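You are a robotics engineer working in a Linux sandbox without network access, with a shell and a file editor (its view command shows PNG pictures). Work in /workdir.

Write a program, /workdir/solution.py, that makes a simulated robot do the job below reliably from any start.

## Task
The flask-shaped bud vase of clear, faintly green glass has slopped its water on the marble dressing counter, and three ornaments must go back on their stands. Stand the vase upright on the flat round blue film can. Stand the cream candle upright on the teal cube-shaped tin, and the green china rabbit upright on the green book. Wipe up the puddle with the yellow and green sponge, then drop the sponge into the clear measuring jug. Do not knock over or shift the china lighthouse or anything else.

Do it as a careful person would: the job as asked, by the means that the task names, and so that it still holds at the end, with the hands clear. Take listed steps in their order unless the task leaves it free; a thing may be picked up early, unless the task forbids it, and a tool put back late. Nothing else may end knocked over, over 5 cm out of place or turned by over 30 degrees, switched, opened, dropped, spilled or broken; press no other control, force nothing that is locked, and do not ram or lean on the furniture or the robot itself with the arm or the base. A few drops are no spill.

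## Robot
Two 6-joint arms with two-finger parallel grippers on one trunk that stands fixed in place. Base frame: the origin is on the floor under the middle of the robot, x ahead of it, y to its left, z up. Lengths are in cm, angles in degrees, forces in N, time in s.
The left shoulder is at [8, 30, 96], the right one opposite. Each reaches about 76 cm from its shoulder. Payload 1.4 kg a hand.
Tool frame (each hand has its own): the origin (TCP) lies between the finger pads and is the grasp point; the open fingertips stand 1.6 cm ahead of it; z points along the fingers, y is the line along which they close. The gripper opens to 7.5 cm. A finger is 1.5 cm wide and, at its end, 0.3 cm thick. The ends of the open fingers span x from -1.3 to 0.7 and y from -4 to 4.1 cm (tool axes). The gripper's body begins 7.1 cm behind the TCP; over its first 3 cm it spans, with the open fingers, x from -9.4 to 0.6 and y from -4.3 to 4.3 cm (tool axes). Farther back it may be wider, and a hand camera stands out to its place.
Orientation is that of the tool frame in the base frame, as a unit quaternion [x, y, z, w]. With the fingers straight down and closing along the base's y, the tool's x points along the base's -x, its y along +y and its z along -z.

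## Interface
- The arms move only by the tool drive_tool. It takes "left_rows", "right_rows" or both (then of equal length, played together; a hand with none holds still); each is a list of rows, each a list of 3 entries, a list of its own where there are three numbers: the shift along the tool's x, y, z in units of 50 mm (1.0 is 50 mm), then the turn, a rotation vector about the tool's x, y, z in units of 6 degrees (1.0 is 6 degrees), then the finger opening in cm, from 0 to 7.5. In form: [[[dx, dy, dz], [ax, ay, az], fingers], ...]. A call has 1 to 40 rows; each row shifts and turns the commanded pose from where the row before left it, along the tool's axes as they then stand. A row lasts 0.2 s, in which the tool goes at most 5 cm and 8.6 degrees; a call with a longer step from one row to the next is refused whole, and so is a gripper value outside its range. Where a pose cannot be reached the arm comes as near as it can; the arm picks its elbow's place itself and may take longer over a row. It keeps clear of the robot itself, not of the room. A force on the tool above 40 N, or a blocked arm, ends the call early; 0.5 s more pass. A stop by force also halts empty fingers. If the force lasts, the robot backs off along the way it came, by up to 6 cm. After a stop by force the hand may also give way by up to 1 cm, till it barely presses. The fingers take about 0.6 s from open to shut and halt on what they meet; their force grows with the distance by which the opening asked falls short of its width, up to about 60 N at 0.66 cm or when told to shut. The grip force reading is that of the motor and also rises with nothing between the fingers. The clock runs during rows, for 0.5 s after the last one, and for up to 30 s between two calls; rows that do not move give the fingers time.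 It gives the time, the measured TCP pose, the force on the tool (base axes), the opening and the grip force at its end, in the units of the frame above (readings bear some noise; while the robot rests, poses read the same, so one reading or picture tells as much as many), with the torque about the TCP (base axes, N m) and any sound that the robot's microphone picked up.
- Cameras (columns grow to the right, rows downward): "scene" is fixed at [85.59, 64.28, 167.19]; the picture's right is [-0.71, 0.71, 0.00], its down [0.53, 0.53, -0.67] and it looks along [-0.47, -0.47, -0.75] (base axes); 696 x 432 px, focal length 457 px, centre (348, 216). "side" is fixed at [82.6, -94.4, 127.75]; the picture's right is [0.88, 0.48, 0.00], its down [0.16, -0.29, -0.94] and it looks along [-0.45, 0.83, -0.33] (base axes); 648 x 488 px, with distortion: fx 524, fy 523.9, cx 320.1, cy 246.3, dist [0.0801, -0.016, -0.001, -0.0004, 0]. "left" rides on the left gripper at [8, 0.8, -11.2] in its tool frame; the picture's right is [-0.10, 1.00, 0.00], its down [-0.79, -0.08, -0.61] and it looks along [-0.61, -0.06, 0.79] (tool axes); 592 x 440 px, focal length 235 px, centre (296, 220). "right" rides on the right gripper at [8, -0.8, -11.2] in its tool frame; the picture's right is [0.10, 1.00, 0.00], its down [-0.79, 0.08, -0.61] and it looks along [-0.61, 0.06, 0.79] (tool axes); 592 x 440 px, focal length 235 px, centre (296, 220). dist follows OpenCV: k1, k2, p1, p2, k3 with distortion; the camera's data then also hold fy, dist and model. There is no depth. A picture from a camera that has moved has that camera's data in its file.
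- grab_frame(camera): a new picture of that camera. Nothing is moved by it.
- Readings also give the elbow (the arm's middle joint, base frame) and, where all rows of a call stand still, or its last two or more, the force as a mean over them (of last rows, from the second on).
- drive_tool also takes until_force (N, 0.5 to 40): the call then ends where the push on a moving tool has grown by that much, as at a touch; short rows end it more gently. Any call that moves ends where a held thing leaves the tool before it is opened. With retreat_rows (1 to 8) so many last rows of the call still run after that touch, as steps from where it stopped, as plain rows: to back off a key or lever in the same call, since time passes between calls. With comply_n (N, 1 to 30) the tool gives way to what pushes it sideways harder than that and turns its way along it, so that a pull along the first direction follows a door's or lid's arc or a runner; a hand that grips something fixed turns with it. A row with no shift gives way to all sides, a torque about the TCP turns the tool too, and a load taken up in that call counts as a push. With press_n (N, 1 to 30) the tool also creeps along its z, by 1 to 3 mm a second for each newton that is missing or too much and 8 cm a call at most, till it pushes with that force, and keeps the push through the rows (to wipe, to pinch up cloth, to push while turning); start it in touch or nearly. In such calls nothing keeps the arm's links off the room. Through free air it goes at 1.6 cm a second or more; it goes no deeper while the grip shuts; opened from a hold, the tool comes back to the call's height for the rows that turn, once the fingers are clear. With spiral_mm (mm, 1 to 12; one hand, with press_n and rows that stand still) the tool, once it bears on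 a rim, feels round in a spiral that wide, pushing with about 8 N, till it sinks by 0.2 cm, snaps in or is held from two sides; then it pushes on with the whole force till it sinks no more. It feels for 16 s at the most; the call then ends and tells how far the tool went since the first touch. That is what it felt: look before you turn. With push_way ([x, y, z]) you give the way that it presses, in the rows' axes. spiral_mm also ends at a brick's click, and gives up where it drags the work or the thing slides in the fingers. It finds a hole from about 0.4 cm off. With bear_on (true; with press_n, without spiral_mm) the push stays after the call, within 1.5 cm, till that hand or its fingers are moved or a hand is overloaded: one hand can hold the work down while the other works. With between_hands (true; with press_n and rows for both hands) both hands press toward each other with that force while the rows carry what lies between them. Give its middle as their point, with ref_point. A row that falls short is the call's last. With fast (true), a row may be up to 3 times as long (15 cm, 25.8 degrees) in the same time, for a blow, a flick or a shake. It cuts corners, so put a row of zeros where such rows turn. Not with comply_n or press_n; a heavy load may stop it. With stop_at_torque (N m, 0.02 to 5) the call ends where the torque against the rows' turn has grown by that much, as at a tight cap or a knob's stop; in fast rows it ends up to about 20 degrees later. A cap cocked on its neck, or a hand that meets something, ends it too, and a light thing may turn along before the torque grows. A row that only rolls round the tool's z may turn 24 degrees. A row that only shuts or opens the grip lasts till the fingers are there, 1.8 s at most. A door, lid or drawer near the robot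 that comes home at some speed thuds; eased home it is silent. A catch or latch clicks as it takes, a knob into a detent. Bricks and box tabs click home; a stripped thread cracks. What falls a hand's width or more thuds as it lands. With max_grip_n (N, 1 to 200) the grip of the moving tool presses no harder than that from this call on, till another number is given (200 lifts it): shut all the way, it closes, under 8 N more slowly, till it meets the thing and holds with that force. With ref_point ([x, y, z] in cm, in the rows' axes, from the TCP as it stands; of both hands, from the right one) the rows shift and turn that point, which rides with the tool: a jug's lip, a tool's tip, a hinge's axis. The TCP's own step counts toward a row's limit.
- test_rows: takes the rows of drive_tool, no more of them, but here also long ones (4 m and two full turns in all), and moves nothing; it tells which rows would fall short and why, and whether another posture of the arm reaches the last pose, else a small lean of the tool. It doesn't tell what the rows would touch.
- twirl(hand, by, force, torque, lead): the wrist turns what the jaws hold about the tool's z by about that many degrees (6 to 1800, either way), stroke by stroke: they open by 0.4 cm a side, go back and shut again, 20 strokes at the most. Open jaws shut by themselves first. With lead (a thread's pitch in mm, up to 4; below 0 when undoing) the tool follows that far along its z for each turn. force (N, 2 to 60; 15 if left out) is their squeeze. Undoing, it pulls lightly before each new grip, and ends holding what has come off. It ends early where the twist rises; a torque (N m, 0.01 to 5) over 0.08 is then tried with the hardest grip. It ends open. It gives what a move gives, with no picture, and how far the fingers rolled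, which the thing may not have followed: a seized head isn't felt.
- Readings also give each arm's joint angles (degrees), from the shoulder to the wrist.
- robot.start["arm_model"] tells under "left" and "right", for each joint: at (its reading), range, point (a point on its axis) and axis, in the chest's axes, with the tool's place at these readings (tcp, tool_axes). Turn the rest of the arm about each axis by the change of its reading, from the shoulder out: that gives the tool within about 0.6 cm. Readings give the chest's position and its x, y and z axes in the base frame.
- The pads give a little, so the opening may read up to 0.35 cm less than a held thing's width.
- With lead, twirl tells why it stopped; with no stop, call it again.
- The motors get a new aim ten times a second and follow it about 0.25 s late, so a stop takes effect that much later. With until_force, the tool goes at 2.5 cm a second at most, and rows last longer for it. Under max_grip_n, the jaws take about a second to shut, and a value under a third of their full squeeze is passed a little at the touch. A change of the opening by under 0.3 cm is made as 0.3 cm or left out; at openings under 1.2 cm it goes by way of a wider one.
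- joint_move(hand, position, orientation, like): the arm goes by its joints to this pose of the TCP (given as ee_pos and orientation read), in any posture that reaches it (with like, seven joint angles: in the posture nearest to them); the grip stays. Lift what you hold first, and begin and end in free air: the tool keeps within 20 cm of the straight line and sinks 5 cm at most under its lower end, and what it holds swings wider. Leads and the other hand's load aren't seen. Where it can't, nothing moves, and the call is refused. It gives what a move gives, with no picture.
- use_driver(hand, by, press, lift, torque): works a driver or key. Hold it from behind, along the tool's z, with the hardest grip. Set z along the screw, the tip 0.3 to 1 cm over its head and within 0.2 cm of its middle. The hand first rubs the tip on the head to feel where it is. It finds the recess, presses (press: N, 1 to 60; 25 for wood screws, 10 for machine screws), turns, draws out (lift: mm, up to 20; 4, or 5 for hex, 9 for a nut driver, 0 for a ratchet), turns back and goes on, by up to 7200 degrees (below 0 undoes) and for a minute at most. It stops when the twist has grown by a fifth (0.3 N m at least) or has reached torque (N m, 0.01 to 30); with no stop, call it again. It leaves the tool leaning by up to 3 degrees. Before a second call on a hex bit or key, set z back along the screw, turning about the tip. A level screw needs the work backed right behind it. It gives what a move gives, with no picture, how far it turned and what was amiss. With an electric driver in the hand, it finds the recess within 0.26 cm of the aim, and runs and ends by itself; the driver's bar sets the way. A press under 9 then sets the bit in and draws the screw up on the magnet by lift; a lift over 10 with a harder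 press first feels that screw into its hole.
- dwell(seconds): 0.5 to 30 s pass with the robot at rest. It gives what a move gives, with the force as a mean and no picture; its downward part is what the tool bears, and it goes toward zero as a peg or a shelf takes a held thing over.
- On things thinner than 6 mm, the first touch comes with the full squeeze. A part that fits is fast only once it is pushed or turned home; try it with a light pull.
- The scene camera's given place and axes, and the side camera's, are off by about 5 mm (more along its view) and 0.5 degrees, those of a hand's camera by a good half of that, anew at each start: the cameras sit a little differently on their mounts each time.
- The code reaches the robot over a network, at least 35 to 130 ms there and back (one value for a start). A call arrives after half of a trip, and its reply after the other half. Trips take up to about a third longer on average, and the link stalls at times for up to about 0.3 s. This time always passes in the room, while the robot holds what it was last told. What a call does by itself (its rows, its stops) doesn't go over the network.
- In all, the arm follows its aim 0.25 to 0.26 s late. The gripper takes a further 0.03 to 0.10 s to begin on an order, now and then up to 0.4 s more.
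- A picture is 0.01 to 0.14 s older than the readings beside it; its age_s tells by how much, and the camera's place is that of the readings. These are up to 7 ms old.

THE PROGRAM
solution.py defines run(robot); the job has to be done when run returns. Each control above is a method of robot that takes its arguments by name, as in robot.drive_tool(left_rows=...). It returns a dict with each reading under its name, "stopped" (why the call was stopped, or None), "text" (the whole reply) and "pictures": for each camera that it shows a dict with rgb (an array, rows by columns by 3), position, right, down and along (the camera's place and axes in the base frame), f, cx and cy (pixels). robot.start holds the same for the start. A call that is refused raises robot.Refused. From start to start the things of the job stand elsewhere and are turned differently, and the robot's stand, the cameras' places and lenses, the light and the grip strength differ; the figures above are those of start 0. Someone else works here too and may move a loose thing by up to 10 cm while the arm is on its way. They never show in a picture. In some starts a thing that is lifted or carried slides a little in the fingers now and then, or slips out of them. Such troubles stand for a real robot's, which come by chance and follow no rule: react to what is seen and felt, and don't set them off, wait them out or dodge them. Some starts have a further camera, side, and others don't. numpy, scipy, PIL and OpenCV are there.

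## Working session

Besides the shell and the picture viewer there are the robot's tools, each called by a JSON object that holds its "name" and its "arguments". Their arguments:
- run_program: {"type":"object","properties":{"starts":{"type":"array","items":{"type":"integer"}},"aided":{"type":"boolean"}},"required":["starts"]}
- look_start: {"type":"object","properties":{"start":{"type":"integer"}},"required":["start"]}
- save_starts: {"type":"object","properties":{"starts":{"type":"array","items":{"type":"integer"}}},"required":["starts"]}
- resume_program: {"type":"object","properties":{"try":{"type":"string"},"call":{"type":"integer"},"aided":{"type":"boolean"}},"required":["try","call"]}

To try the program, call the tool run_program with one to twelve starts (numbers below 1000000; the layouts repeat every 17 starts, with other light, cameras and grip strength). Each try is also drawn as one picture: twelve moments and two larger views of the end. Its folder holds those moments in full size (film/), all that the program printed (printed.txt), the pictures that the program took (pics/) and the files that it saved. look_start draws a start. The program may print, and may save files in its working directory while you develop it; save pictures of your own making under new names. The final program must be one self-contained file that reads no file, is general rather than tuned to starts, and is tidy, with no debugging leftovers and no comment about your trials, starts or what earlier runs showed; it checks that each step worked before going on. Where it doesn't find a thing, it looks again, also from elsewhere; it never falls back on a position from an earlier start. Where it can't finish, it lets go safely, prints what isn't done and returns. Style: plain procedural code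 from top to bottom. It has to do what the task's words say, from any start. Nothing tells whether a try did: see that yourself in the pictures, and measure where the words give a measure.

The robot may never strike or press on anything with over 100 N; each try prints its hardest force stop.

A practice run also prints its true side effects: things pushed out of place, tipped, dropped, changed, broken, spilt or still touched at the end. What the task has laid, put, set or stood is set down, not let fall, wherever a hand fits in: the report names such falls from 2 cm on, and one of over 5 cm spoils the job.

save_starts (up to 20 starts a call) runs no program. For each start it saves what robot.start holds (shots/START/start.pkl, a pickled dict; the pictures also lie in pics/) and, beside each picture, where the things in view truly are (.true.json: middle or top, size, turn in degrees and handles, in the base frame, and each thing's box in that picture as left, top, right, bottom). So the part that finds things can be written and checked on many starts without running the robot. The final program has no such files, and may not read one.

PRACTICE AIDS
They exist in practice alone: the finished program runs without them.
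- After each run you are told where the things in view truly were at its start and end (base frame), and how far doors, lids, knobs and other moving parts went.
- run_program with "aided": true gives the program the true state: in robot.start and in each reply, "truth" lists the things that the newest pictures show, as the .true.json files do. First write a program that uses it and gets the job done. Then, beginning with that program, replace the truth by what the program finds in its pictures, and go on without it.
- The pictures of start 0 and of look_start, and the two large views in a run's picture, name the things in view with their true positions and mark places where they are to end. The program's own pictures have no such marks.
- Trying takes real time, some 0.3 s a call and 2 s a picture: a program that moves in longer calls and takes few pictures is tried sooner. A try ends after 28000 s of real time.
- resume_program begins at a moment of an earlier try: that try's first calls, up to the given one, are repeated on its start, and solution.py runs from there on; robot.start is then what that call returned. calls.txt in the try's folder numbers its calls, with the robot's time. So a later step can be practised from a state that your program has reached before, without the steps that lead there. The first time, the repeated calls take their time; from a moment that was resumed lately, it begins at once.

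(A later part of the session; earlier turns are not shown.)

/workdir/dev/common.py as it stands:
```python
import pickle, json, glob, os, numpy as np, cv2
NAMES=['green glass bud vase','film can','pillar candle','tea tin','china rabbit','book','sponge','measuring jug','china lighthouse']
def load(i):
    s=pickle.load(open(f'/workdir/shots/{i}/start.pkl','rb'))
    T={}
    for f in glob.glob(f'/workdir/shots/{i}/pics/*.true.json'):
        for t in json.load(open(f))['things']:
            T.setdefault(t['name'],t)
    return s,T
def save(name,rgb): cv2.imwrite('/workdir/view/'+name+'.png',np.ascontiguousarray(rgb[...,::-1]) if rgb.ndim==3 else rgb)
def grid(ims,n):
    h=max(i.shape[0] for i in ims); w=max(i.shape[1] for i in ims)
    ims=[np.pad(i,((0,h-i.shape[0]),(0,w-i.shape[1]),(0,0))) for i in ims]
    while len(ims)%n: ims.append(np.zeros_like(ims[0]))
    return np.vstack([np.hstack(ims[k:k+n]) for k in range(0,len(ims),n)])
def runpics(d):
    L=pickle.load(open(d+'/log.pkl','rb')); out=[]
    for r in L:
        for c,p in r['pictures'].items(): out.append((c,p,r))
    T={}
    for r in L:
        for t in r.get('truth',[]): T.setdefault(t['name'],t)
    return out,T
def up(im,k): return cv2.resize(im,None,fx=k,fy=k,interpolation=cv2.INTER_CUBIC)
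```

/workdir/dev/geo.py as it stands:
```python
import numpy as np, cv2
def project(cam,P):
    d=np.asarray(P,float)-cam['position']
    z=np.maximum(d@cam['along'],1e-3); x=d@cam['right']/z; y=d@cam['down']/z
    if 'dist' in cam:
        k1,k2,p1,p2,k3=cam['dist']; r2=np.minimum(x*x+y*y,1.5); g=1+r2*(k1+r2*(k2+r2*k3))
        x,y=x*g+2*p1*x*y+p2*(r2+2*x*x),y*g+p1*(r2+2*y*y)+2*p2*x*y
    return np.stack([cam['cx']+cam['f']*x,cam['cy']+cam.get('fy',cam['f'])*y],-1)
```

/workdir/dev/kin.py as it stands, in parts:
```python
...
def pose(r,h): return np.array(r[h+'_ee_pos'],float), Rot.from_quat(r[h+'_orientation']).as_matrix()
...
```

```bash
cd /workdir/dev; cat > models.py <<'E'
import numpy as np, cv2
from scipy.spatial.transform import Rotation as Rot
from geo import project
TOP=81.0
def ring(z,r,n=28):
    a=np.arange(n)*2*np.pi/n
    return np.c_[r*np.cos(a),r*np.sin(a),np.full(n,z)]
def lathe(*prof): return [np.vstack([ring(*a),ring(*b)]) for a,b in zip(prof,prof[1:])]
def ball(c,r):
    return np.vstack([ring(np.sin(t),np.cos(t),16) for t in np.radians(np.arange(-75,76,25))])*r+c
def block(l,w,z0,z1,rd):
    s=np.array([[a,b,c] for a in (-1,1) for b in (-1,1) for c in (-1,1)])
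    pts=[s*([l/2,w/2,(z1-z0)/2]-rd*(1-np.array(d)/np.linalg.norm(d))) for d in ((1,0,0),(0,1,0),(0,0,1),(1,1,0),(1,0,1),(0,1,1))]
    return np.vstack(pts)+[0,0,(z0+z1)/2]
SHAPES={'can':lathe((0,6.6),(1.9,6.6)),'candle':lathe((0,2.6),(10,2.6)),'tin':[block(9,9,0,8,.5)],'book':[block(12.5,18,0,2.5,.05)],
 'sponge':[block(9,6,0,3.2,.4)]}
KEY=dict(zip(['vase','can','candle','tin','rabbit','book','sponge','jug','lighthouse'],['green glass bud vase','film can','pillar candle','tea tin','china rabbit','book','sponge','measuring jug','china lighthouse']))
def truth_poses(L):
    out={}
    for t in L:
        for k,n in KEY.items():
            if t['name']==n:
                c=np.array(t['centre'],float)
                if k=='sponge':
                    C=np.array(t['corners']); e=[C[1]-C[0],C[2]-C[1]]; e=max(e,key=lambda v:np.hypot(*v[:2])); yaw=np.arctan2(e[1],e[0]); z=t['top_z']-3.2
                else: yaw=np.radians(t['yaw']); z=t['foot_top_z'][0]
                if k=='jug': c[:2]-=1.5*np.array([np.cos(yaw),np.sin(yaw)])
                out[k]=np.array([c[0],c[1],z,yaw])
    return out
def placed(parts,p):
    c,s=np.cos(p[3]),np.sin(p[3]); R=np.array([[c,s,0],[-s,c,0],[0,0,1]])
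    return [P@R+p[:3] for P in parts]
def draw(im,cam,parts,col,k=1):
    m=np.zeros(im.shape[:2],np.uint8)
    for P in parts:
        if ((P-cam['position'])@cam['along']).min()<1: return
        cv2.fillConvexPoly(m,np.round(cv2.convexHull(((project(cam,P)+OFF)*k-.5).astype(np.float32))*16).astype(np.int32),1,8,4)
    im[(m>0)&(cv2.erode(m,np.ones((3,3),np.uint8))==0)]=col
OFF=0.
E
python -c "
from common import *; from models import *
P,T=runpics('/workdir/runs/005_start3')
print([c for c,p,r in P])
ims=[]
for i in (4,5,11,12,17,19):
    c,p,r=P[i]; im=p['rgb'].copy()
    for k,q in truth_poses(r['truth']).items():
        if k in SHAPES: draw(im,p,placed(SHAPES[k],q),(255,0,0))
    ims.append(im[:330])
save('a',grid(ims,2))
"
```

```text
['scene', 'right', 'left', 'side', 'left', 'right', 'scene', 'side', 'left', 'right', 'left', 'left', 'left', 'left', 'left', 'scene', 'right', 'right', 'right', 'right', 'right']
```

View /workdir/view/a.png

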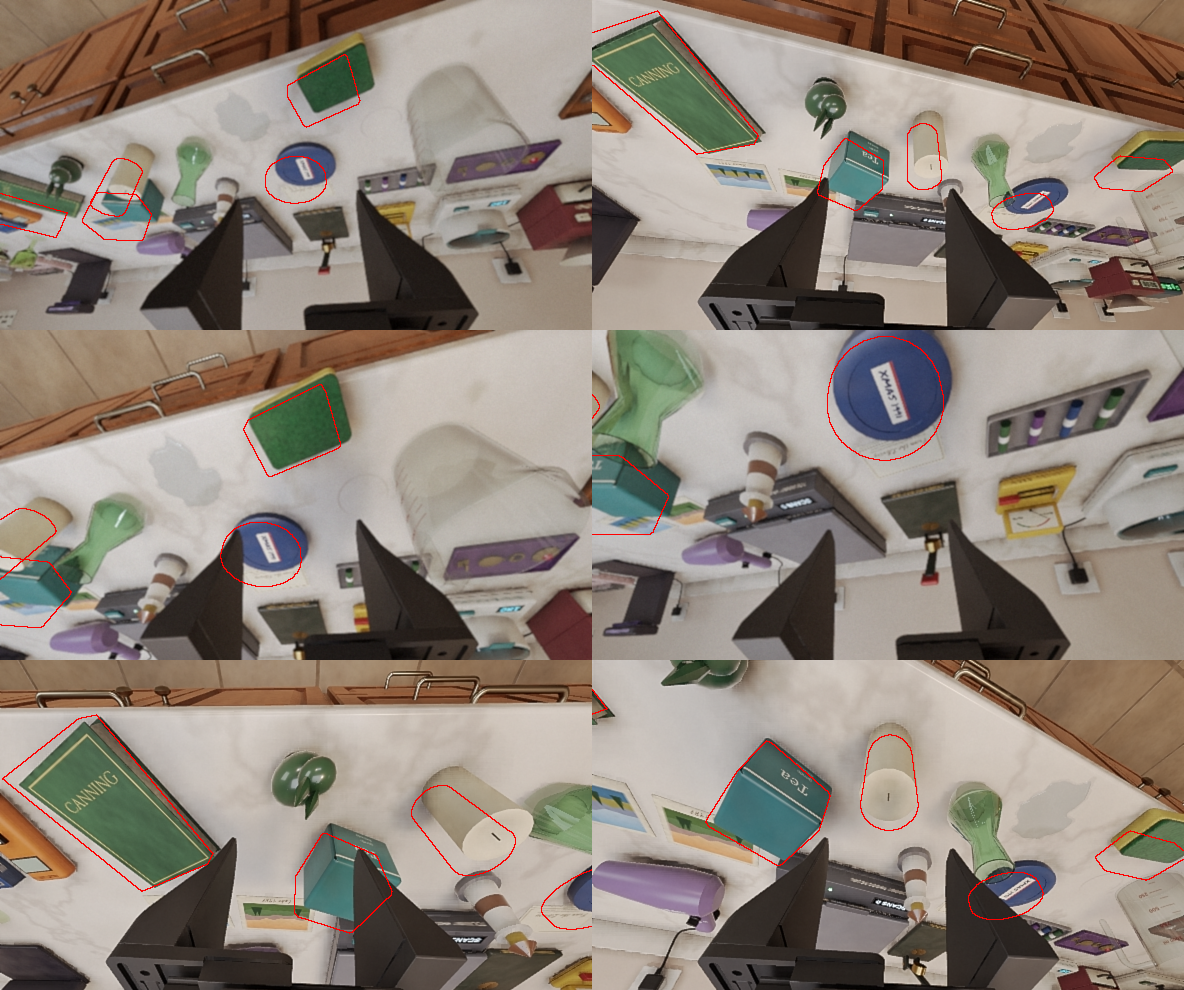

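```bash
cd /workdir/dev; cat > fit0.py <<'E'
from common import *; from models import *
def logcol(rgb):
    l=np.log(rgb.astype(np.float32)+6)
    return np.dstack([l[...,0]-l[...,1],l[...,2]-l[...,1],l.mean(2)])
def handmask(c,rgb):
    m=np.zeros(rgb.shape[:2],np.uint8)
    if c in('left','right'):
        d=((rgb.max(2)<125)&(rgb.max(2).astype(int)-rgb.min(2)<25)).astype(np.uint8)
        poly={'left':[(228,185),(248,190),(248,300),(352,290),(350,178),(368,178),(455,262),(492,310),(430,440),(180,440),(118,310)],
              'right':[(225,182),(242,182),(236,292),(342,300),(342,192),(358,190),(420,262),(462,315),(400,440),(150,440),(92,310),(135,262)]}[c]
        cv2.fillPoly(m,[np.array(poly)],1); m=cv2.dilate(m,np.ones((9,9),np.uint8))
    return m>0
def feats(c,p):
    F=logcol(p['rgb']); hm=handmask(c,p['rgb'])
    g=np.stack(np.meshgrid(np.arange(44,62,.5),np.arange(-55,55,.5),[TOP]),-1).reshape(-1,3)
    g=g[(g-p['position'])@p['along']>3]
    u=project(p,g).astype(int); H,W=hm.shape
    u=u[(u>=0).all(1)&(u[:,0]<W)&(u[:,1]<H)]; u=u[~hm[u[:,1],u[:,0]]]
    v=F[u[:,1],u[:,0]]; v=v[v[:,2]>np.percentile(v[:,2],50)]
    return F-np.median(v,0).astype(np.float32),hm
def outline(cam,parts,step=3):
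    H,W=cam['rgb'].shape[:2]; X=[];N=[];U=[];hulls=[]
    for P in parts:
        if ((P-cam['position'])@cam['along']).min()<1.5: return np.zeros((0,3)),np.zeros((0,2)),np.zeros((0,2)),[]
        u=project(cam,P); i=cv2.convexHull(u.astype(np.float32),returnPoints=False)[:,0]; i=np.r_[i,i[0]]
        d=np.diff(u[i],axis=0); ln=np.hypot(*d.T)+1e-9; s=np.r_[0,np.cumsum(ln)]
        t=np.arange(step/2,min(s[-1],3000),step); j=np.searchsorted(s,t)-1; w=((t-s[j])/ln[j])[:,None]
        X.append(P[i[j]]*(1-w)+P[i[j+1]]*w); N.append(np.c_[d[j,1],-d[j,0]]/ln[j,None]); hulls.append(u[i[:-1]])
    X=np.vstack(X);N=np.vstack(N);U=project(cam,X)
    keep=(U>2).all(1)&(U[:,0]<W-2)&(U[:,1]<H-2)
    if len(parts)>1:
        m=fill((H,W),hulls); o=np.clip(U+1.6*N,0,[W-1,H-1]).astype(int); keep&=~m[o[:,1],o[:,0]]
    return X[keep],U[keep],N[keep],hulls
def fill(shape,hulls):
    m=np.zeros(shape,np.uint8)
    for h in hulls: cv2.fillConvexPoly(m,np.round((np.clip(h,-9000,9000)-.5)*16).astype(np.int32),1,8,4)
    return m>0
def samp(img,uv): 
    uv=(uv-.5).astype(np.float32); return cv2.remap(img,uv[...,0],uv[...,1],cv2.INTER_LINEAR,borderMode=cv2.BORDER_REPLICATE)
def rule(k,F):
    a,b,l=F[...,0],F[...,1],F[...,2]
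    return {'can':(b>.25)&(a<-.15),'tin':(a<-.35)&(b>-.15)&(b<.2),'book':((a<-.2)&(b<-.15))|(l<-.8),'sponge':(b<-.4),'candle':(b<-.07)&(b>-.5)&(abs(a)<.08)&(l>-.8)}[k].astype(np.float32)
def moved(cam,d):
    R=Rot.from_rotvec(d[3:6]).as_matrix(); c=dict(cam); c['position']=cam['position']+d[:3]
    for k in('right','down','along'): c[k]=R@cam[k]
    return c
def fitcam(c,p,poses,keys=('can','tin','book','sponge','candle')):
    F,hm=feats(c,p); d=np.zeros(6); hand=c in('left','right')
    sig=np.r_[[1.]*3,[np.radians(5 if hand else .6)]*3]
    M={k:rule(k,F) for k in keys if k in poses}
    for reach in (28,28,20,14,10,6,4,3,3) if hand else (8,6,4,3,3):
        cam=moved(p,d); A=[np.diag(1/sig)]; B=[-d/sig]; res=[]
        for k in M:
            X,U,N,_=outline(cam,placed(SHAPES[k],poses[k]))
            if len(X)<5: continue
            t=np.arange(-reach-2,reach+2.1,.5); q=U[:,None]+t[None,:,None]*N[:,None]
            v=samp(M[k],q); bad=samp(hm.astype(np.float32),q).max(1)>0
            cs=np.cumsum(v-.5,1); j=cs.argmax(1); e=t[j]+.25
            good=~bad&(j>3)&(j<len(t)-4)
            if reach<5:
                C=samp(p['rgb'].astype(np.float32),q); G=np.linalg.norm(C[:,2:]-C[:,:-2],axis=2)*np.exp(-.5*((t[1:-1]-e[:,None])/1.5)**2)
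                G=G**3; e=(G*t[1:-1]).sum(1)/(G.sum(1)+1e-9)
            J=np.stack([((project(moved(p,d+1e-4*np.eye(6)[i]),X)-U)*N).sum(1)/1e-4 for i in range(6)],1)
            w=good/np.sqrt(1+(e/(reach/3))**2)/(reach/3)
            A.append(J*w[:,None]);B.append(e*w); res+=list(e[good])
        d=d+np.linalg.lstsq(np.vstack(A),np.concatenate(B),rcond=None)[0]
    return moved(p,d),d,np.median(np.abs(res)) if res else 9,len(res)
if __name__=='__main__':
    from kin import pose
    import sys
    for run in sys.argv[1:]:
      P,T=runpics('/workdir/runs/'+run); ims=[]
      for i,(c,p,r) in enumerate(P):
        tp=truth_poses(r['truth'])
        cam,d,res,n=fitcam(c,p,tp)
        s=''
        if c in('left','right'):
            t,R=pose(r,c); dt=d[:3]+(Rot.from_rotvec(d[3:]).as_matrix()-np.eye(3))@(t-p['position'])
            s=f'rot(tool) {np.degrees(R.T@d[3:]).round(1)} tcp(base) {dt.round(1)} tcp(tool) {(R.T@dt).round(1)} q {np.round(r[c+"_joint angles"]).astype(int)[[0,1,3,4]]}'
        else: s=f'{d[:3].round(1)} {np.degrees(d[3:]).round(1)}'
        print(i,c,s,round(res,2),n)
        im=p['rgb'].copy()
        for k,q in tp.items():
            if k in SHAPES: draw(im,cam,placed(SHAPES[k],q),(255,0,0))
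        if i in (4,5,11,12,17,19): ims.append(im[:330])
      save('a',grid(ims,2))
E
python fit0.py 005_start1 005_start3
```

```text
0 scene [-0.4  0.9  0.5] [-0.2  0.   0.5] 0.44 82
1 right rot(tool) [-1.9 -0.2 -2.9] tcp(base) [-0.9  1.2 -0.6] tcp(tool) [0.9 1.2 0.6] q [ 0 27 93 60] 0.45 111
2 left rot(tool) [-1.3  0.5  1.3] tcp(base) [ 1.8 -0.5 -0.6] tcp(tool) [-1.8 -0.5  0.5] q [ 0 26 92 62] 0.24 38
3 side [ 0.1 -0.4  0.1] [-0.  -0.2  0. ] 0.27 180
4 left rot(tool) [ 0.3 -4.7  0.4] tcp(base) [-0.2 -0.4  1.2] tcp(tool) [-0.3 -0.4 -1.1] q [12 -4 85 79] 0.37 151
5 right rot(tool) [-2.  -2.7 -6. ] tcp(base) [-1.4  0.6 -1.3] tcp(tool) [1.7 0.8 0.8] q [12 -3 83 80] 0.95 141
6 scene [-0.5  1.4  0.2] [-0.5 -0.1  0.4] 0.49 94
7 side [ 1.6 -0.3 -0.2] [-0.3  1.1  0.3] 0.41 168
8 left rot(tool) [ 2.5  4.1 -5.6] tcp(base) [ 0.9 -0.5 -0.8] tcp(tool) [-0.5 -0.7  1. ] q [-26   1  84  76] 1.01 33
9 right rot(tool) [-3.4 -2.5 -4.8] tcp(base) [-1.1  0.2 -1.8] tcp(tool) [ 1.7 -0.1  1.4] q [-26   2  82  78] 0.52 139
10 left rot(tool) [-0.3 -4.8  0.5] tcp(base) [0.2 0.3 1.1] tcp(tool) [-0.9  0.2 -0.7] q [-21  37  44  63] 2.36 15
11 left rot(tool) [ 2.  -3.  -0.1] tcp(base) [ 0.2  0.5 -0.7] tcp(tool) [-0.1  0.5  0.8] q [ 2 38 48 81] 0.3 64
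12 left rot(tool) [-1.  -4.1  0.8] tcp(base) [-0.6 -0.8  1.3] tcp(tool) [-0.3 -0.9 -1.3] q [ 7 42 43 60] 0.33 78
13 left rot(tool) [-0.6 -6.7  6.3] tcp(base) [-0.7  0.   3.8] tcp(tool) [-2.1 -0.3 -3.2] q [26 49 34 54] 0.94 51
14 left rot(tool) [-0.5 -3.8  0. ] tcp(base) [-0.7 -1.1  0.8] tcp(tool) [-0.  -1.3 -0.8] q [30 24 70 81] 0.8 108
15 scene [-0.6  1.4 -0. ] [-0.5 -0.2  0.4] 0.49 93
16 right rot(tool) [ 2.5 -0.5 -6.9] tcp(base) [0.3 1.6 1.3] tcp(tool) [-0.2  1.7 -1.3] q [-15  44  38  82] 0.59 188
17 right rot(tool) [ 4.  -2.3 -4.9] tcp(base) [-1.   2.2 -1. ] tcp(tool) [0.8 2.3 0.8] q [ 9 41 46 81] 0.43 208
18 right rot(tool) [ 3.9  2.7 -6. ] tcp(base) [-0.   1.3  0.9] tcp(tool) [-0.6  1.3 -0.7] q [ 6 44 38 67] 0.68 75
19 right rot(tool) [-2.1 -0.  -7.1] tcp(base) [ 0.3  0.1 -0. ] tcp(tool) [-0.3 -0.1  0.1] q [26 39 46 79] 0.51 200
20 right rot(tool) [-0.2  1.2 -0.1] tcp(base) [ 0.5 -1.2 -1.3] tcp(tool) [ 1.1 -1.3  0.7] q [30 45 43 39] 0.65 50
0 scene [-0.8  0.7  0.2] [-0.3  0.   0.3] 0.24 93
1 right rot(tool) [ 7.5 -5.4  8.7] tcp(base) [ 0.9  4.4 -2.3] tcp(tool) [-0.9  4.4  2.3] q [ 0 27 93 60] 1.04 96
2 left rot(tool) [ 0.  -4.6 -0. ] tcp(base) [-0.8 -0.8  1. ] tcp(tool) [ 0.8 -0.8 -1. ] q [  0   7 117  56] 0.34 79
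3 side [-0.9  0.3 -0.3] [0.2 0.2 0.4] 0.53 96
4 left rot(tool) [ 2.  -5.1 -1. ] tcp(base) [-2.1 -1.  -0.1] tcp(tool) [ 1.8 -1.3 -0.6] q [12 -4 84 79] 0.4 109
5 right rot(tool) [ 1.1 -3.   3.6] tcp(base) [-0.2  0.1  0.8] tcp(tool) [-0.1  0.2 -0.8] q [13 -4 84 79] 0.78 240
6 scene [-0.7  0.8  0.1] [-0.3 -0.   0.3] 0.21 83
7 side [-0.9  0.3 -0.6] [0.2 0.4 0.5] 0.41 82
8 left rot(tool) [ 2.5 -6.   0.9] tcp(base) [-0.6  0.6  0.3] tcp(tool) [ 0.3  0.7 -0.5] q [-25   0  85  76] 0.32 67
9 right rot(tool) [-0.1 -1.5  3. ] tcp(base) [-1.  -0.5  0.2] tcp(tool) [ 0.8 -0.8 -0.4] q [-25   0  85  76] 0.34 65
10 left rot(tool) [ 4.7 -3.6 -3.1] tcp(base) [-3.2  3.2  0.6] tcp(tool) [ 1.9  3.8 -1.5] q [-14  32  48  75] 0.85 46
11 left rot(tool) [ 2.  -3.2  1.6] tcp(base) [ 0.3 -0.5 -0.8] tcp(tool) [-0.3 -0.4  0.8] q [ 6 29 63 84] 0.63 129
12 left rot(tool) [-1.5 -8.4  0.2] tcp(base) [-3.4 -0.9  1.6] tcp(tool) [ 2.1 -1.7 -2.8] q [14 42 39 72] 1.11 100
13 left rot(tool) [ 3.8 -1.8  5.4] tcp(base) [ 0.2 -0.3 -0.4] tcp(tool) [-0.1 -0.1  0.5] q [37 38 46 67] 1.02 81
14 left rot(tool) [ 0.4 -6.7  1.9] tcp(base) [-1.2 -0.5 -1.6] tcp(tool) [ 0.9 -1.1  1.5] q [31 25 68 82] 0.44 125
15 scene [-0.1  0.8  1.1] [-0.8  0.5  0.2] 0.47 116
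16 right rot(tool) [ 2.  -1.4  3.4] tcp(base) [ 0.6 -0.   0.7] tcp(tool) [-0.7  0.3 -0.5] q [-27  43  39  78] 0.22 213
17 right rot(tool) [ 3.3 -2.7  3.9] tcp(base) [0.5 1.  0. ] tcp(tool) [-0.4  1.   0. ] q [-2 33 61 82] 0.44 205
18 right rot(tool) [ 2.9 -1.4  3.4] tcp(base) [0.6 0.8 0.4] tcp(tool) [-0.7  0.7 -0.1] q [ 5 43 32 84] 0.47 166
19 right rot(tool) [ 0.9 -3.1  3.3] tcp(base) [-0.1  0.2  0.4] tcp(tool) [-0.1  0.2 -0.3] q [20 35 52 81] 0.2 174
20 right rot(tool) [-1.8 -2.2  2.8] tcp(base) [ 1.3 -0.9  0.4] tcp(tool) [-0.7 -1.5 -0.2] q [33 41 38 81] 0.49 92
```

View /workdir/view/a.png

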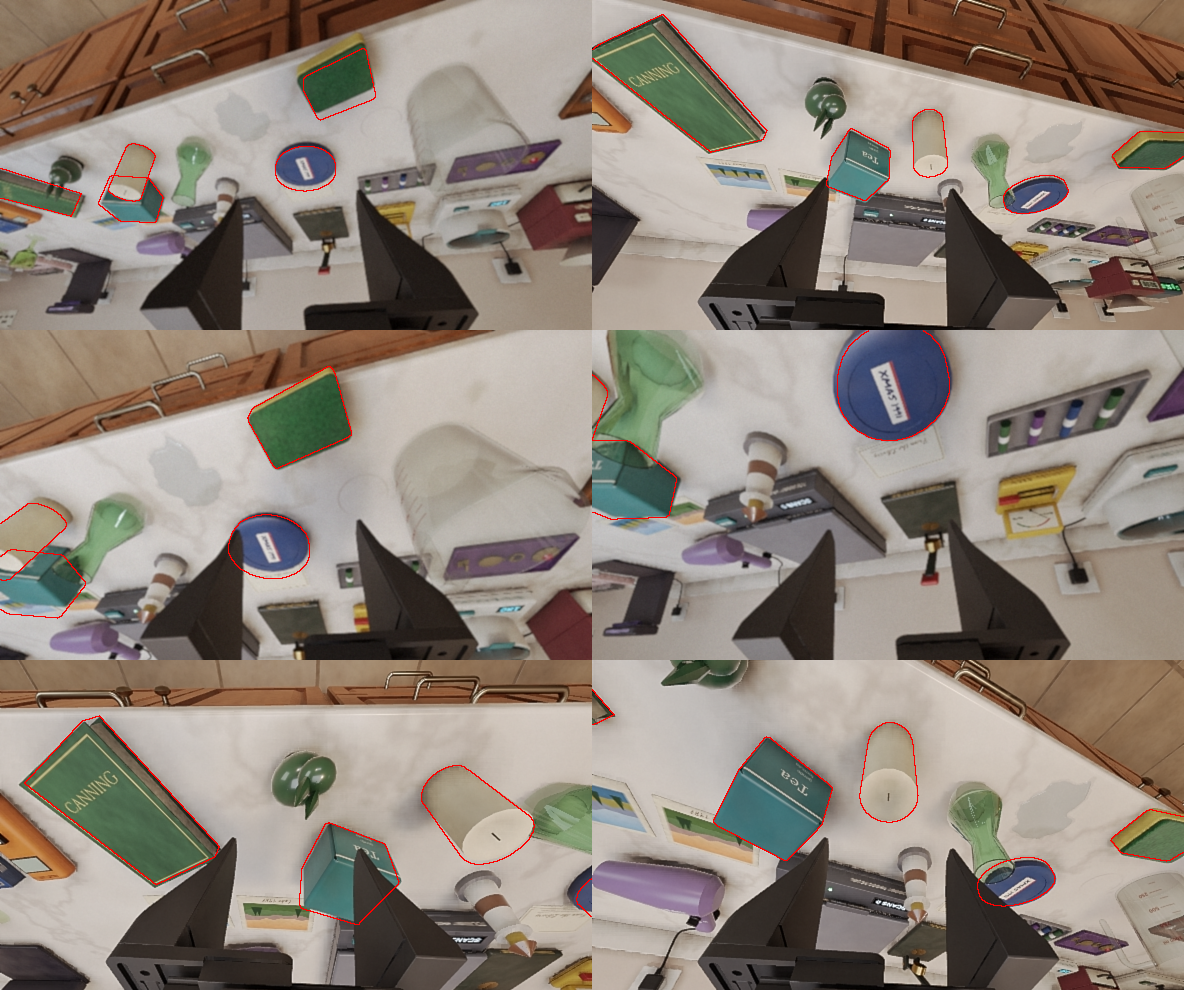

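```bash
cd /workdir/dev; cat > rect.py <<'E'
from fit0 import *
def rect(cam,q,w=5,h=14.5,k=36):
    v=q[:2]-cam['position'][:2]; v/=np.linalg.norm(v); e=np.array([v[1],-v[0],0])
    a,z=np.meshgrid(np.arange(-w,w,1/k),np.arange(h,-1.5,-1/k))
    X=q[:3]+a[...,None]*e+z[...,None]*np.array([0,0,1.])
    uv=(project(cam,X)-.5).astype(np.float32)
    im=cv2.remap(cam['rgb'],uv[...,0],uv[...,1],cv2.INTER_CUBIC)
    for i in range(-w,w+1):
        for j in range(0,int(h)+1): cv2.circle(im,(int((i+w)*k),int((h-j)*k)),2 if (i and j%5) else 3,(255,0,0) if (i and j%5) else (0,0,255),-1)
    el=np.degrees(np.arctan2(cam['position'][2]-q[2]-5,np.linalg.norm(q[:2]-cam['position'][:2])))
    cv2.putText(im,'el %d az %d'%(el,(np.degrees(np.arctan2(v[1],v[0])-q[3])+180)%360-180),(5,20),0,.6,(0,0,0),2)
    return im
if __name__=='__main__':
  import sys
  out=[]
  for k,picks in (('vase',[(0,'side'),(1,'side'),(12,'side'),(2,'side')]),('lighthouse',[(2,'side'),(11,'side'),(4,'side'),(12,'side')])):
    for i,c in picks:
        s,T=load(i); tp=truth_poses(T.values()); cam,d,res,n=fitcam(c,s['pictures'][c],tp)
        out.append(rect(cam,tp[k]))
  save('a',grid(out,4))
E
python rect.py
```

```text
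(no output)
```

View /workdir/view/a.png

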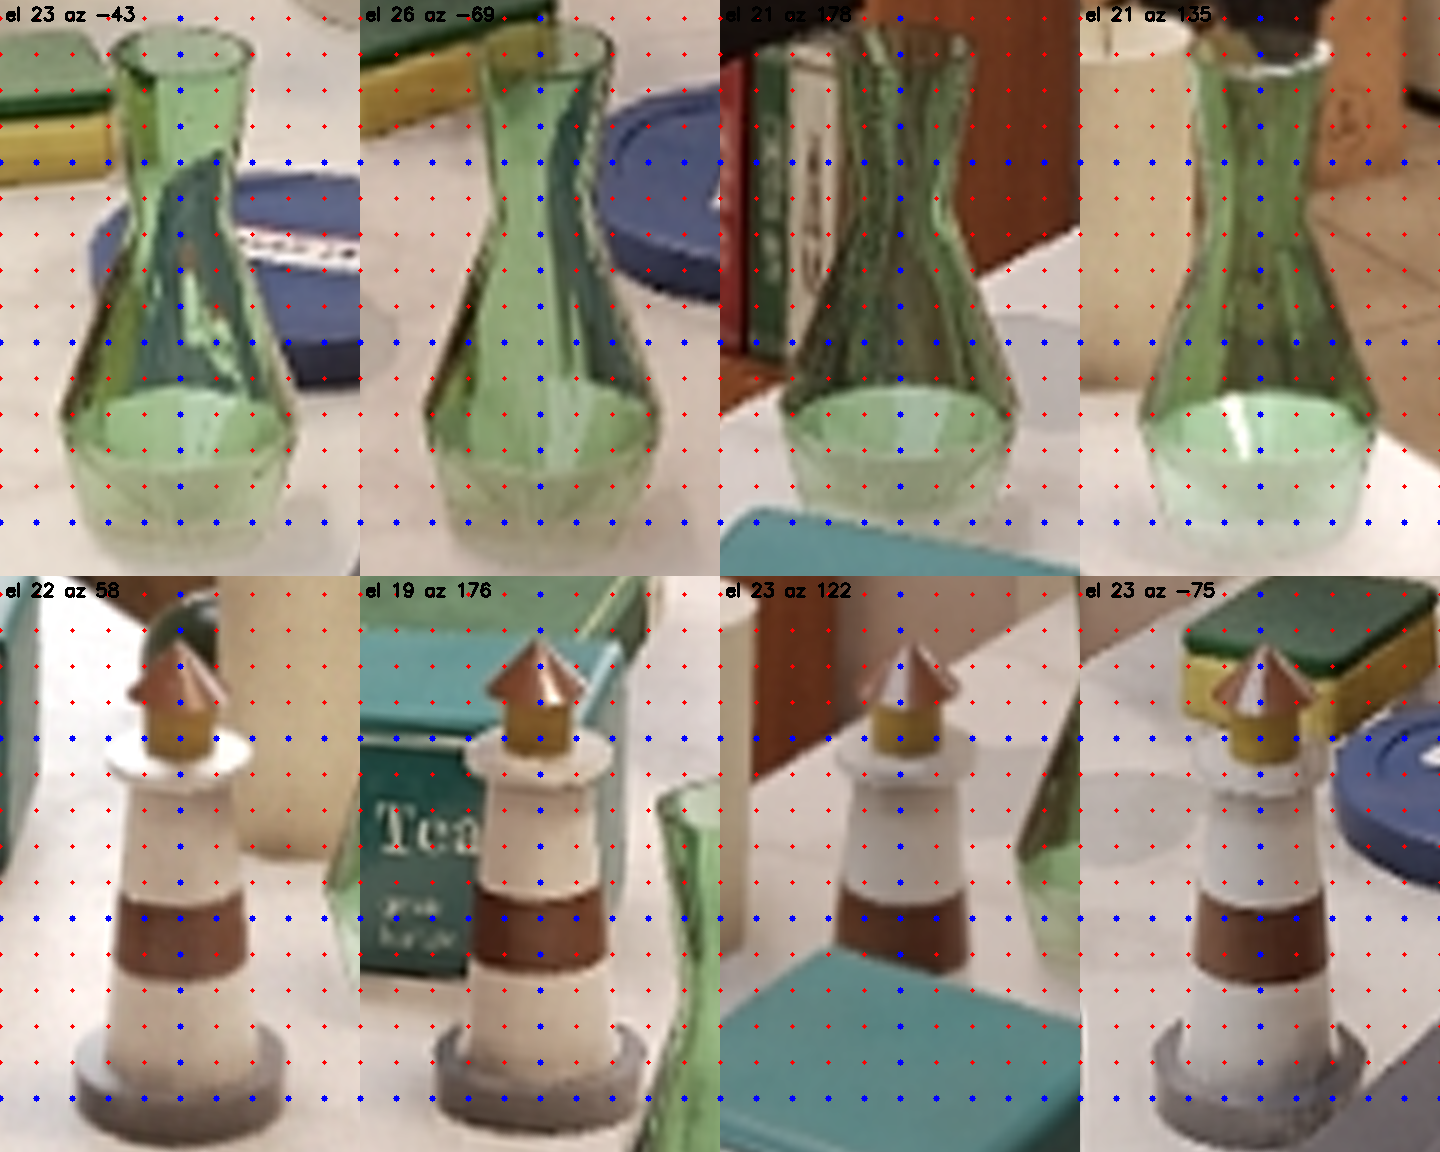

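```bash
cd /workdir/dev; cat > t.py <<'E'
from rect import *
C=[]
for i in range(34):
    s,T=load(i); tp=truth_poses(T.values()); p=s['pictures']['side']; q=tp['rabbit']
    v=q[:2]-p['position'][:2]
    if v[1]>0 and np.linalg.norm(v)<100: C.append((i,round((np.degrees(np.arctan2(v[1],v[0])-q[3])+180)%360-180)))
print(C)
out=[]
for a in (0,90,180,-90):
    i=min(C,key=lambda c:abs((c[1]-a+180)%360-180))[0]
    s,T=load(i); tp=truth_poses(T.values()); cam,d,res,n=fitcam('side',s['pictures']['side'],tp)
    out.append(rect(cam,tp['rabbit'],h=11))
top=np.hstack(out); out=[]
for i in (2,3,11):
    s,T=load(i); tp=truth_poses(T.values()); cam,d,res,n=fitcam('side',s['pictures']['side'],tp)
    out.append(rect(cam,tp['jug'],w=11,h=20,k=22))
save('a',grid([top,np.hstack(out)],1))
E
python t.py
```

```text
[(0, 155), (1, -18), (4, 46), (5, -11), (10, -56), (12, 48), (14, 159), (15, -27), (18, -29), (21, 26), (27, -68), (29, 29), (33, 125)]
```

View /workdir/view/a.png

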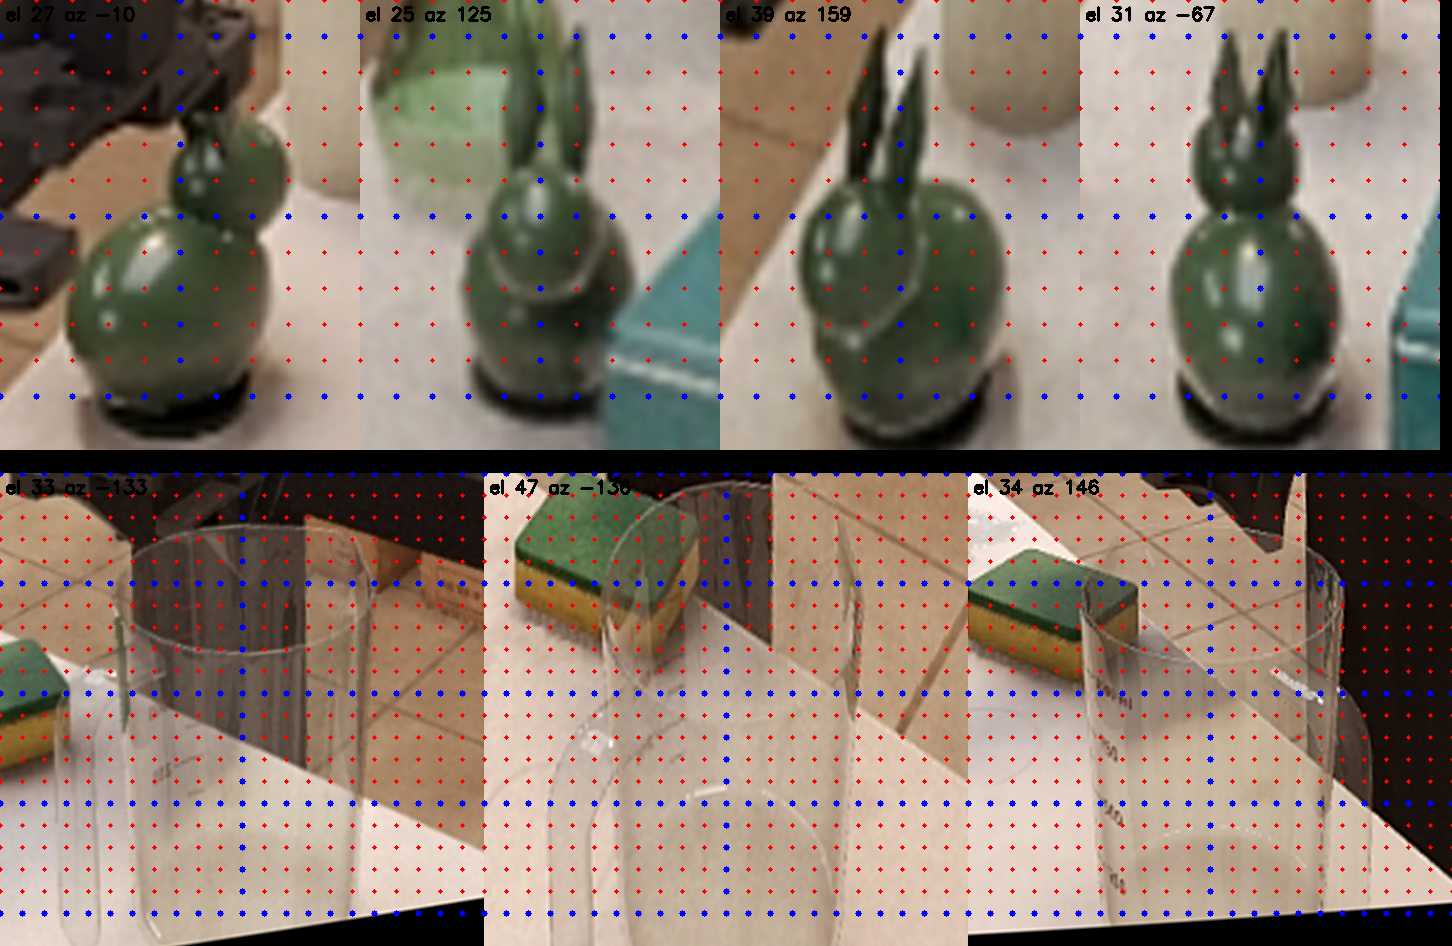

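```bash
cd /workdir/dev; cat >> models.py <<'E'
SHAPES['vase']=lathe((0,2.6),(3,3.4),(8.5,1.4),(13,2.0))
SHAPES['lighthouse']=[lathe(a,b)[0] for a,b in (((0,3),(1.2,3)),((1.2,2.1),(4.2,1.85)),((4.2,1.85),(6.2,1.7)),((6.2,1.7),(9.2,1.4)),((9.2,2),(9.7,2)),((9.7,1),(11.2,1)),((11.2,1.4),(12.7,.05)))]
SHAPES['rabbit']=lathe((0,2.2),(.4,2.2))+[ball([0,0,2.7],[2.9,2.35,2.5]),ball([1.8,0,6.0],[1.8,1.5,1.6]),ball([1.4,.7,8.4],[.4,.4,1.7]),ball([1.4,-.7,8.4],[.4,.4,1.7])]
SHAPES['jug']=lathe((0,5.0),(14.5,5.9))
_tp=truth_poses
def truth_poses(L):
    o=_tp(L)
    if 'rabbit' in o:
        q=o['rabbit']; q[3]-=np.radians(60); q[:2]-=.35*np.array([np.cos(q[3]),np.sin(q[3])])
    return o
E
cat > gather.py <<'E'
from fit0 import *
import sys
D=[]
for i in range(34):
    s,T=load(i); tp=truth_poses(T.values())
    for c in ('scene','side'):
        D.append((f's{i}',c,s['pictures'][c],tp,None))
for run in sorted(glob.glob('/workdir/runs/00[45]_*')):
    P,T=runpics(run); tp=truth_poses(T.values())
    for c,p,r in P[4:]:
        tp={**tp,**truth_poses(r['truth'])}
        D.append((run[-7:],c,p,tp,r))
out=[]
for n,c,p,tp,r in D:
    cam,d,res,m=fitcam(c,p,tp)
    if res<.6 and m>70: out.append((n,c,cam,tp))
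print(len(D),len(out),sum(o[1] in('left','right') for o in out))
pickle.dump(out,open('good.pkl','wb'))
E
python gather.py; cat > stats.py <<'E'
from fit0 import *
from collections import defaultdict
G=pickle.load(open('good.pkl','rb')); S=defaultdict(list); rng=np.random.default_rng(0)
for n,c,cam,tp in G:
    F,hm=feats(c,cam); lab=np.full(hm.shape,-1); names=[]
    # counter region
    xs=[ (44,-58),(44,58),(64,58),(64,-58)]
    order=sorted(tp,key=lambda k:-np.linalg.norm(tp[k][:3]-cam['position']))
    for k in order:
        parts=placed(SHAPES[k],tp[k])
        if min(((P-cam['position'])@cam['along']).min() for P in parts)<2: continue
        m=fill(hm.shape,[cv2.convexHull(project(cam,P).astype(np.float32))[:,0] for P in parts])
        lab[cv2.dilate(m.astype(np.uint8),np.ones((3,3)))>0]=-2
        lab[cv2.erode(m.astype(np.uint8),np.ones((5,5)))>0]=len(names); names.append(k)
    lab[hm]=-2
    if c in('scene','side') and n[0]=='s' and n[1].isdigit(): continue
    for j,k in enumerate(names):
        v=F[lab==j]; 
        if len(v)>50: S[k].append(v[rng.integers(len(v),size=100)])
    g=np.c_[rng.uniform(44,64,300),rng.uniform(-55,55,300),np.full(300,81)]; g=g[(g-cam['position'])@cam['along']>3]
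    u=project(cam,g).astype(int); u=u[(u>=0).all(1)&(u[:,0]<hm.shape[1])&(u[:,1]<hm.shape[0])]; u=u[lab[u[:,1],u[:,0]]==-1]
    S['bg'].append(F[u[:,1],u[:,0]])
ims=[]
for k,v in S.items():
    v=np.vstack(v); row=[]
    for (i,j,r0,r1) in ((0,1,(-1.2,.6),(-1.2,.8)),(0,2,(-1.2,.6),(-2.5,.5))):
        h=np.histogram2d(v[:,j],v[:,i],bins=110,range=[r1,r0])[0][::-1]
        im=np.dstack([(255-255*np.log1p(h)/np.log1p(h.max())).astype(np.uint8)]*3); im=cv2.resize(im,(220,220),interpolation=0)
        for t in np.arange(-2.4,.9,.2):
            col=(255,0,0) if abs(t)<.01 else (0,150,255)
            x=int((t-r0[0])/(r0[1]-r0[0])*220); y=int(220-(t-r1[0])/(r1[1]-r1[0])*220)
            cv2.line(im,(x,0),(x,220 if abs(t)<.01 else 5),col); cv2.line(im,(0,y),(220 if abs(t)<.01 else 5,y),col)
        cv2.putText(im,k+(' a,b' if j==1 else ' a,l'),(8,22),0,.5,(0,0,255),1); row.append(im)
    ims.append(np.hstack(row)); print(k,np.percentile(v,[5,50,95],axis=0).T.round(2).tolist())
save('a',grid(ims,3))
E
python stats.py
```

```text
185 112 46
tin [[-0.59, -0.44, -0.11], [-0.06, 0.02, 0.08], [-1.11, -0.64, -0.32]]
lighthouse [[-0.02, 0.03, 0.32], [-0.31, -0.03, 0.03], [-1.0, -0.34, -0.03]]
candle [[-0.01, 0.02, 0.09], [-0.2, -0.09, -0.01], [-0.45, -0.19, 0.06]]
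vase [[-0.28, -0.19, -0.01], [-0.35, -0.23, -0.03], [-1.07, -0.42, -0.12]]
can [[-0.22, -0.13, 0.04], [0.01, 0.35, 0.44], [-1.24, -0.71, 0.04]]
jug [[-0.01, 0.01, 0.15], [-0.12, -0.04, 0.0], [-0.71, -0.16, -0.06]]
sponge [[-0.53, -0.28, 0.13], [-0.7, -0.4, -0.21], [-1.32, -0.78, -0.35]]
bg [[-0.03, 0.0, 0.02], [-0.04, 0.0, 0.03], [-0.3, -0.01, 0.06]]
book [[-0.35, -0.25, 0.08], [-0.32, -0.24, -0.14], [-0.94, -0.66, -0.26]]
rabbit [[-0.34, -0.15, 0.01], [-0.39, -0.24, -0.01], [-1.53, -0.91, -0.17]]
```

View /workdir/view/a.png

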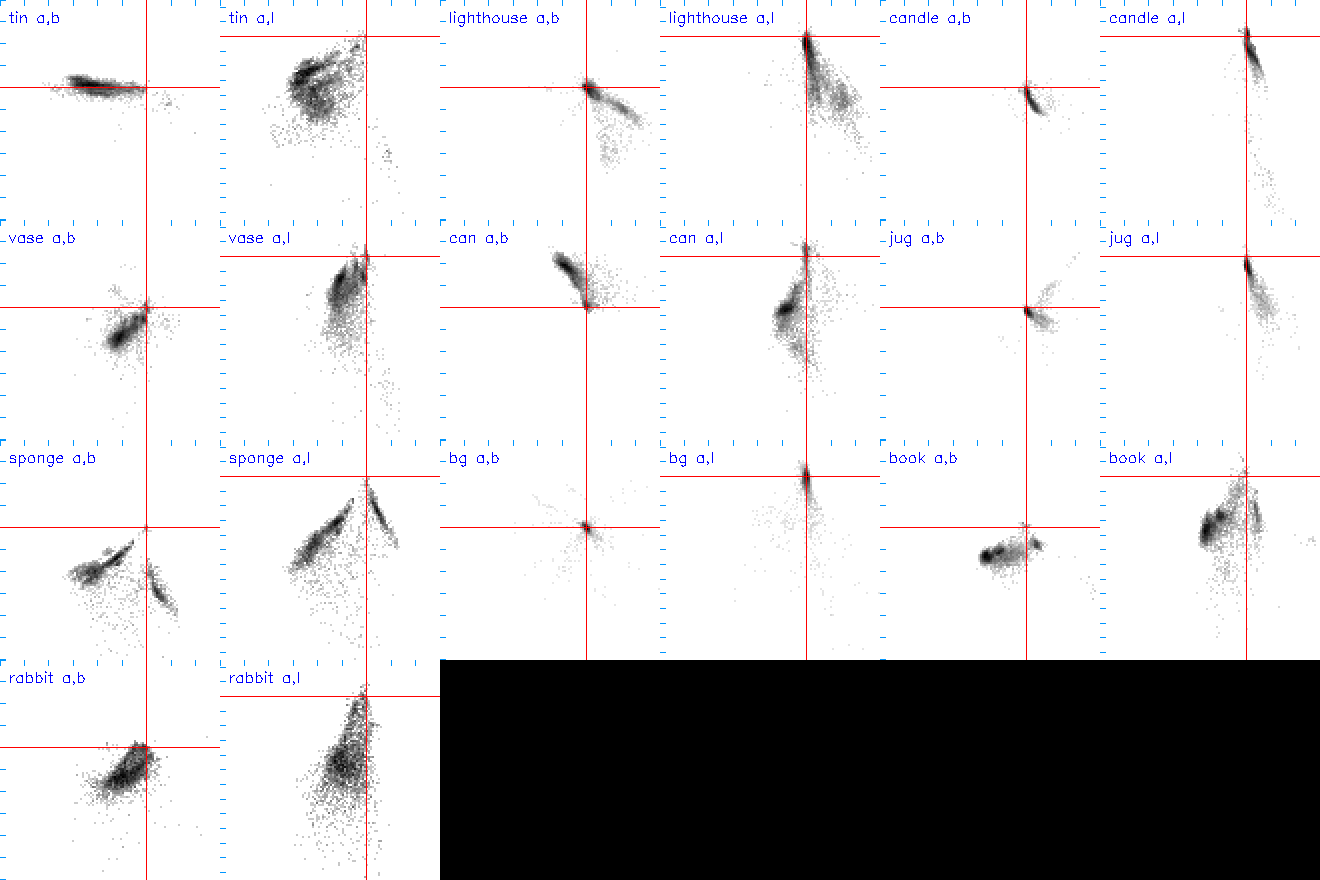

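```bash
cd /workdir/dev
cat > t.py <<'E'
from fit0 import *; from kin import pose
for h in ('left','right'):
    A=[];Q=[]
    for i in range(34):
        s,T=load(i); p=s['pictures'][h]; t,R=pose(s,h)
        A.append(p['rgb'].astype(np.float32)/np.percentile(p['rgb'],90))
        Q.append(np.r_[R.T@(p['position']-t),R.T@p['right'],R.T@p['along']])
    Q=np.array(Q); print(h,Q.mean(0).round(3),Q.std(0).round(3))
    m=np.median(A,0); im=up((np.clip(m,0,1)**.6*255).astype(np.uint8),2)
    q=Q.mean(0); cam=dict(position=q[:3],right=q[3:6],along=q[6:],down=np.cross(q[6:],q[3:6]),f=235.2,cx=296,cy=220)
    w=3.75
    for s in (1,-1):
        f=np.array([[.5,w,1.6],[-1.0,w,1.6],[-.3,w+.3,1.6],[.7,w+.4,0],[.6,w,-6.8],[.6,w+1.,-6.8],[-1.5,w+2.7,-6.8],[-5.5,w+2.7,-6.8],[-8,w,-6.8]])*[1,s,1]
        draw(im,cam,[f],(255,0,0),2)
        for u in project(cam,f)*2: cv2.circle(im,tuple(u.astype(int)),2,(0,255,0),-1)
    draw(im,cam,[block(10,8.6,-10.1,-7.1,.01)+[-4.4,0,0]],(0,0,255),2)
    if h=='left': o=im[340:,160:1040]
    else: save('a',np.vstack([o,im[340:,160:1040]]))
E
python t.py
```

```text
left [  8.009   0.771 -11.213  -0.097   0.995  -0.     -0.609  -0.059   0.791] [0.093 0.087 0.023 0.001 0.    0.001 0.001 0.001 0.001]
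right [  8.012  -0.781 -11.15    0.098   0.995  -0.     -0.609   0.06    0.791] [0.034 0.031 0.019 0.001 0.    0.001 0.001 0.001 0.001]
```

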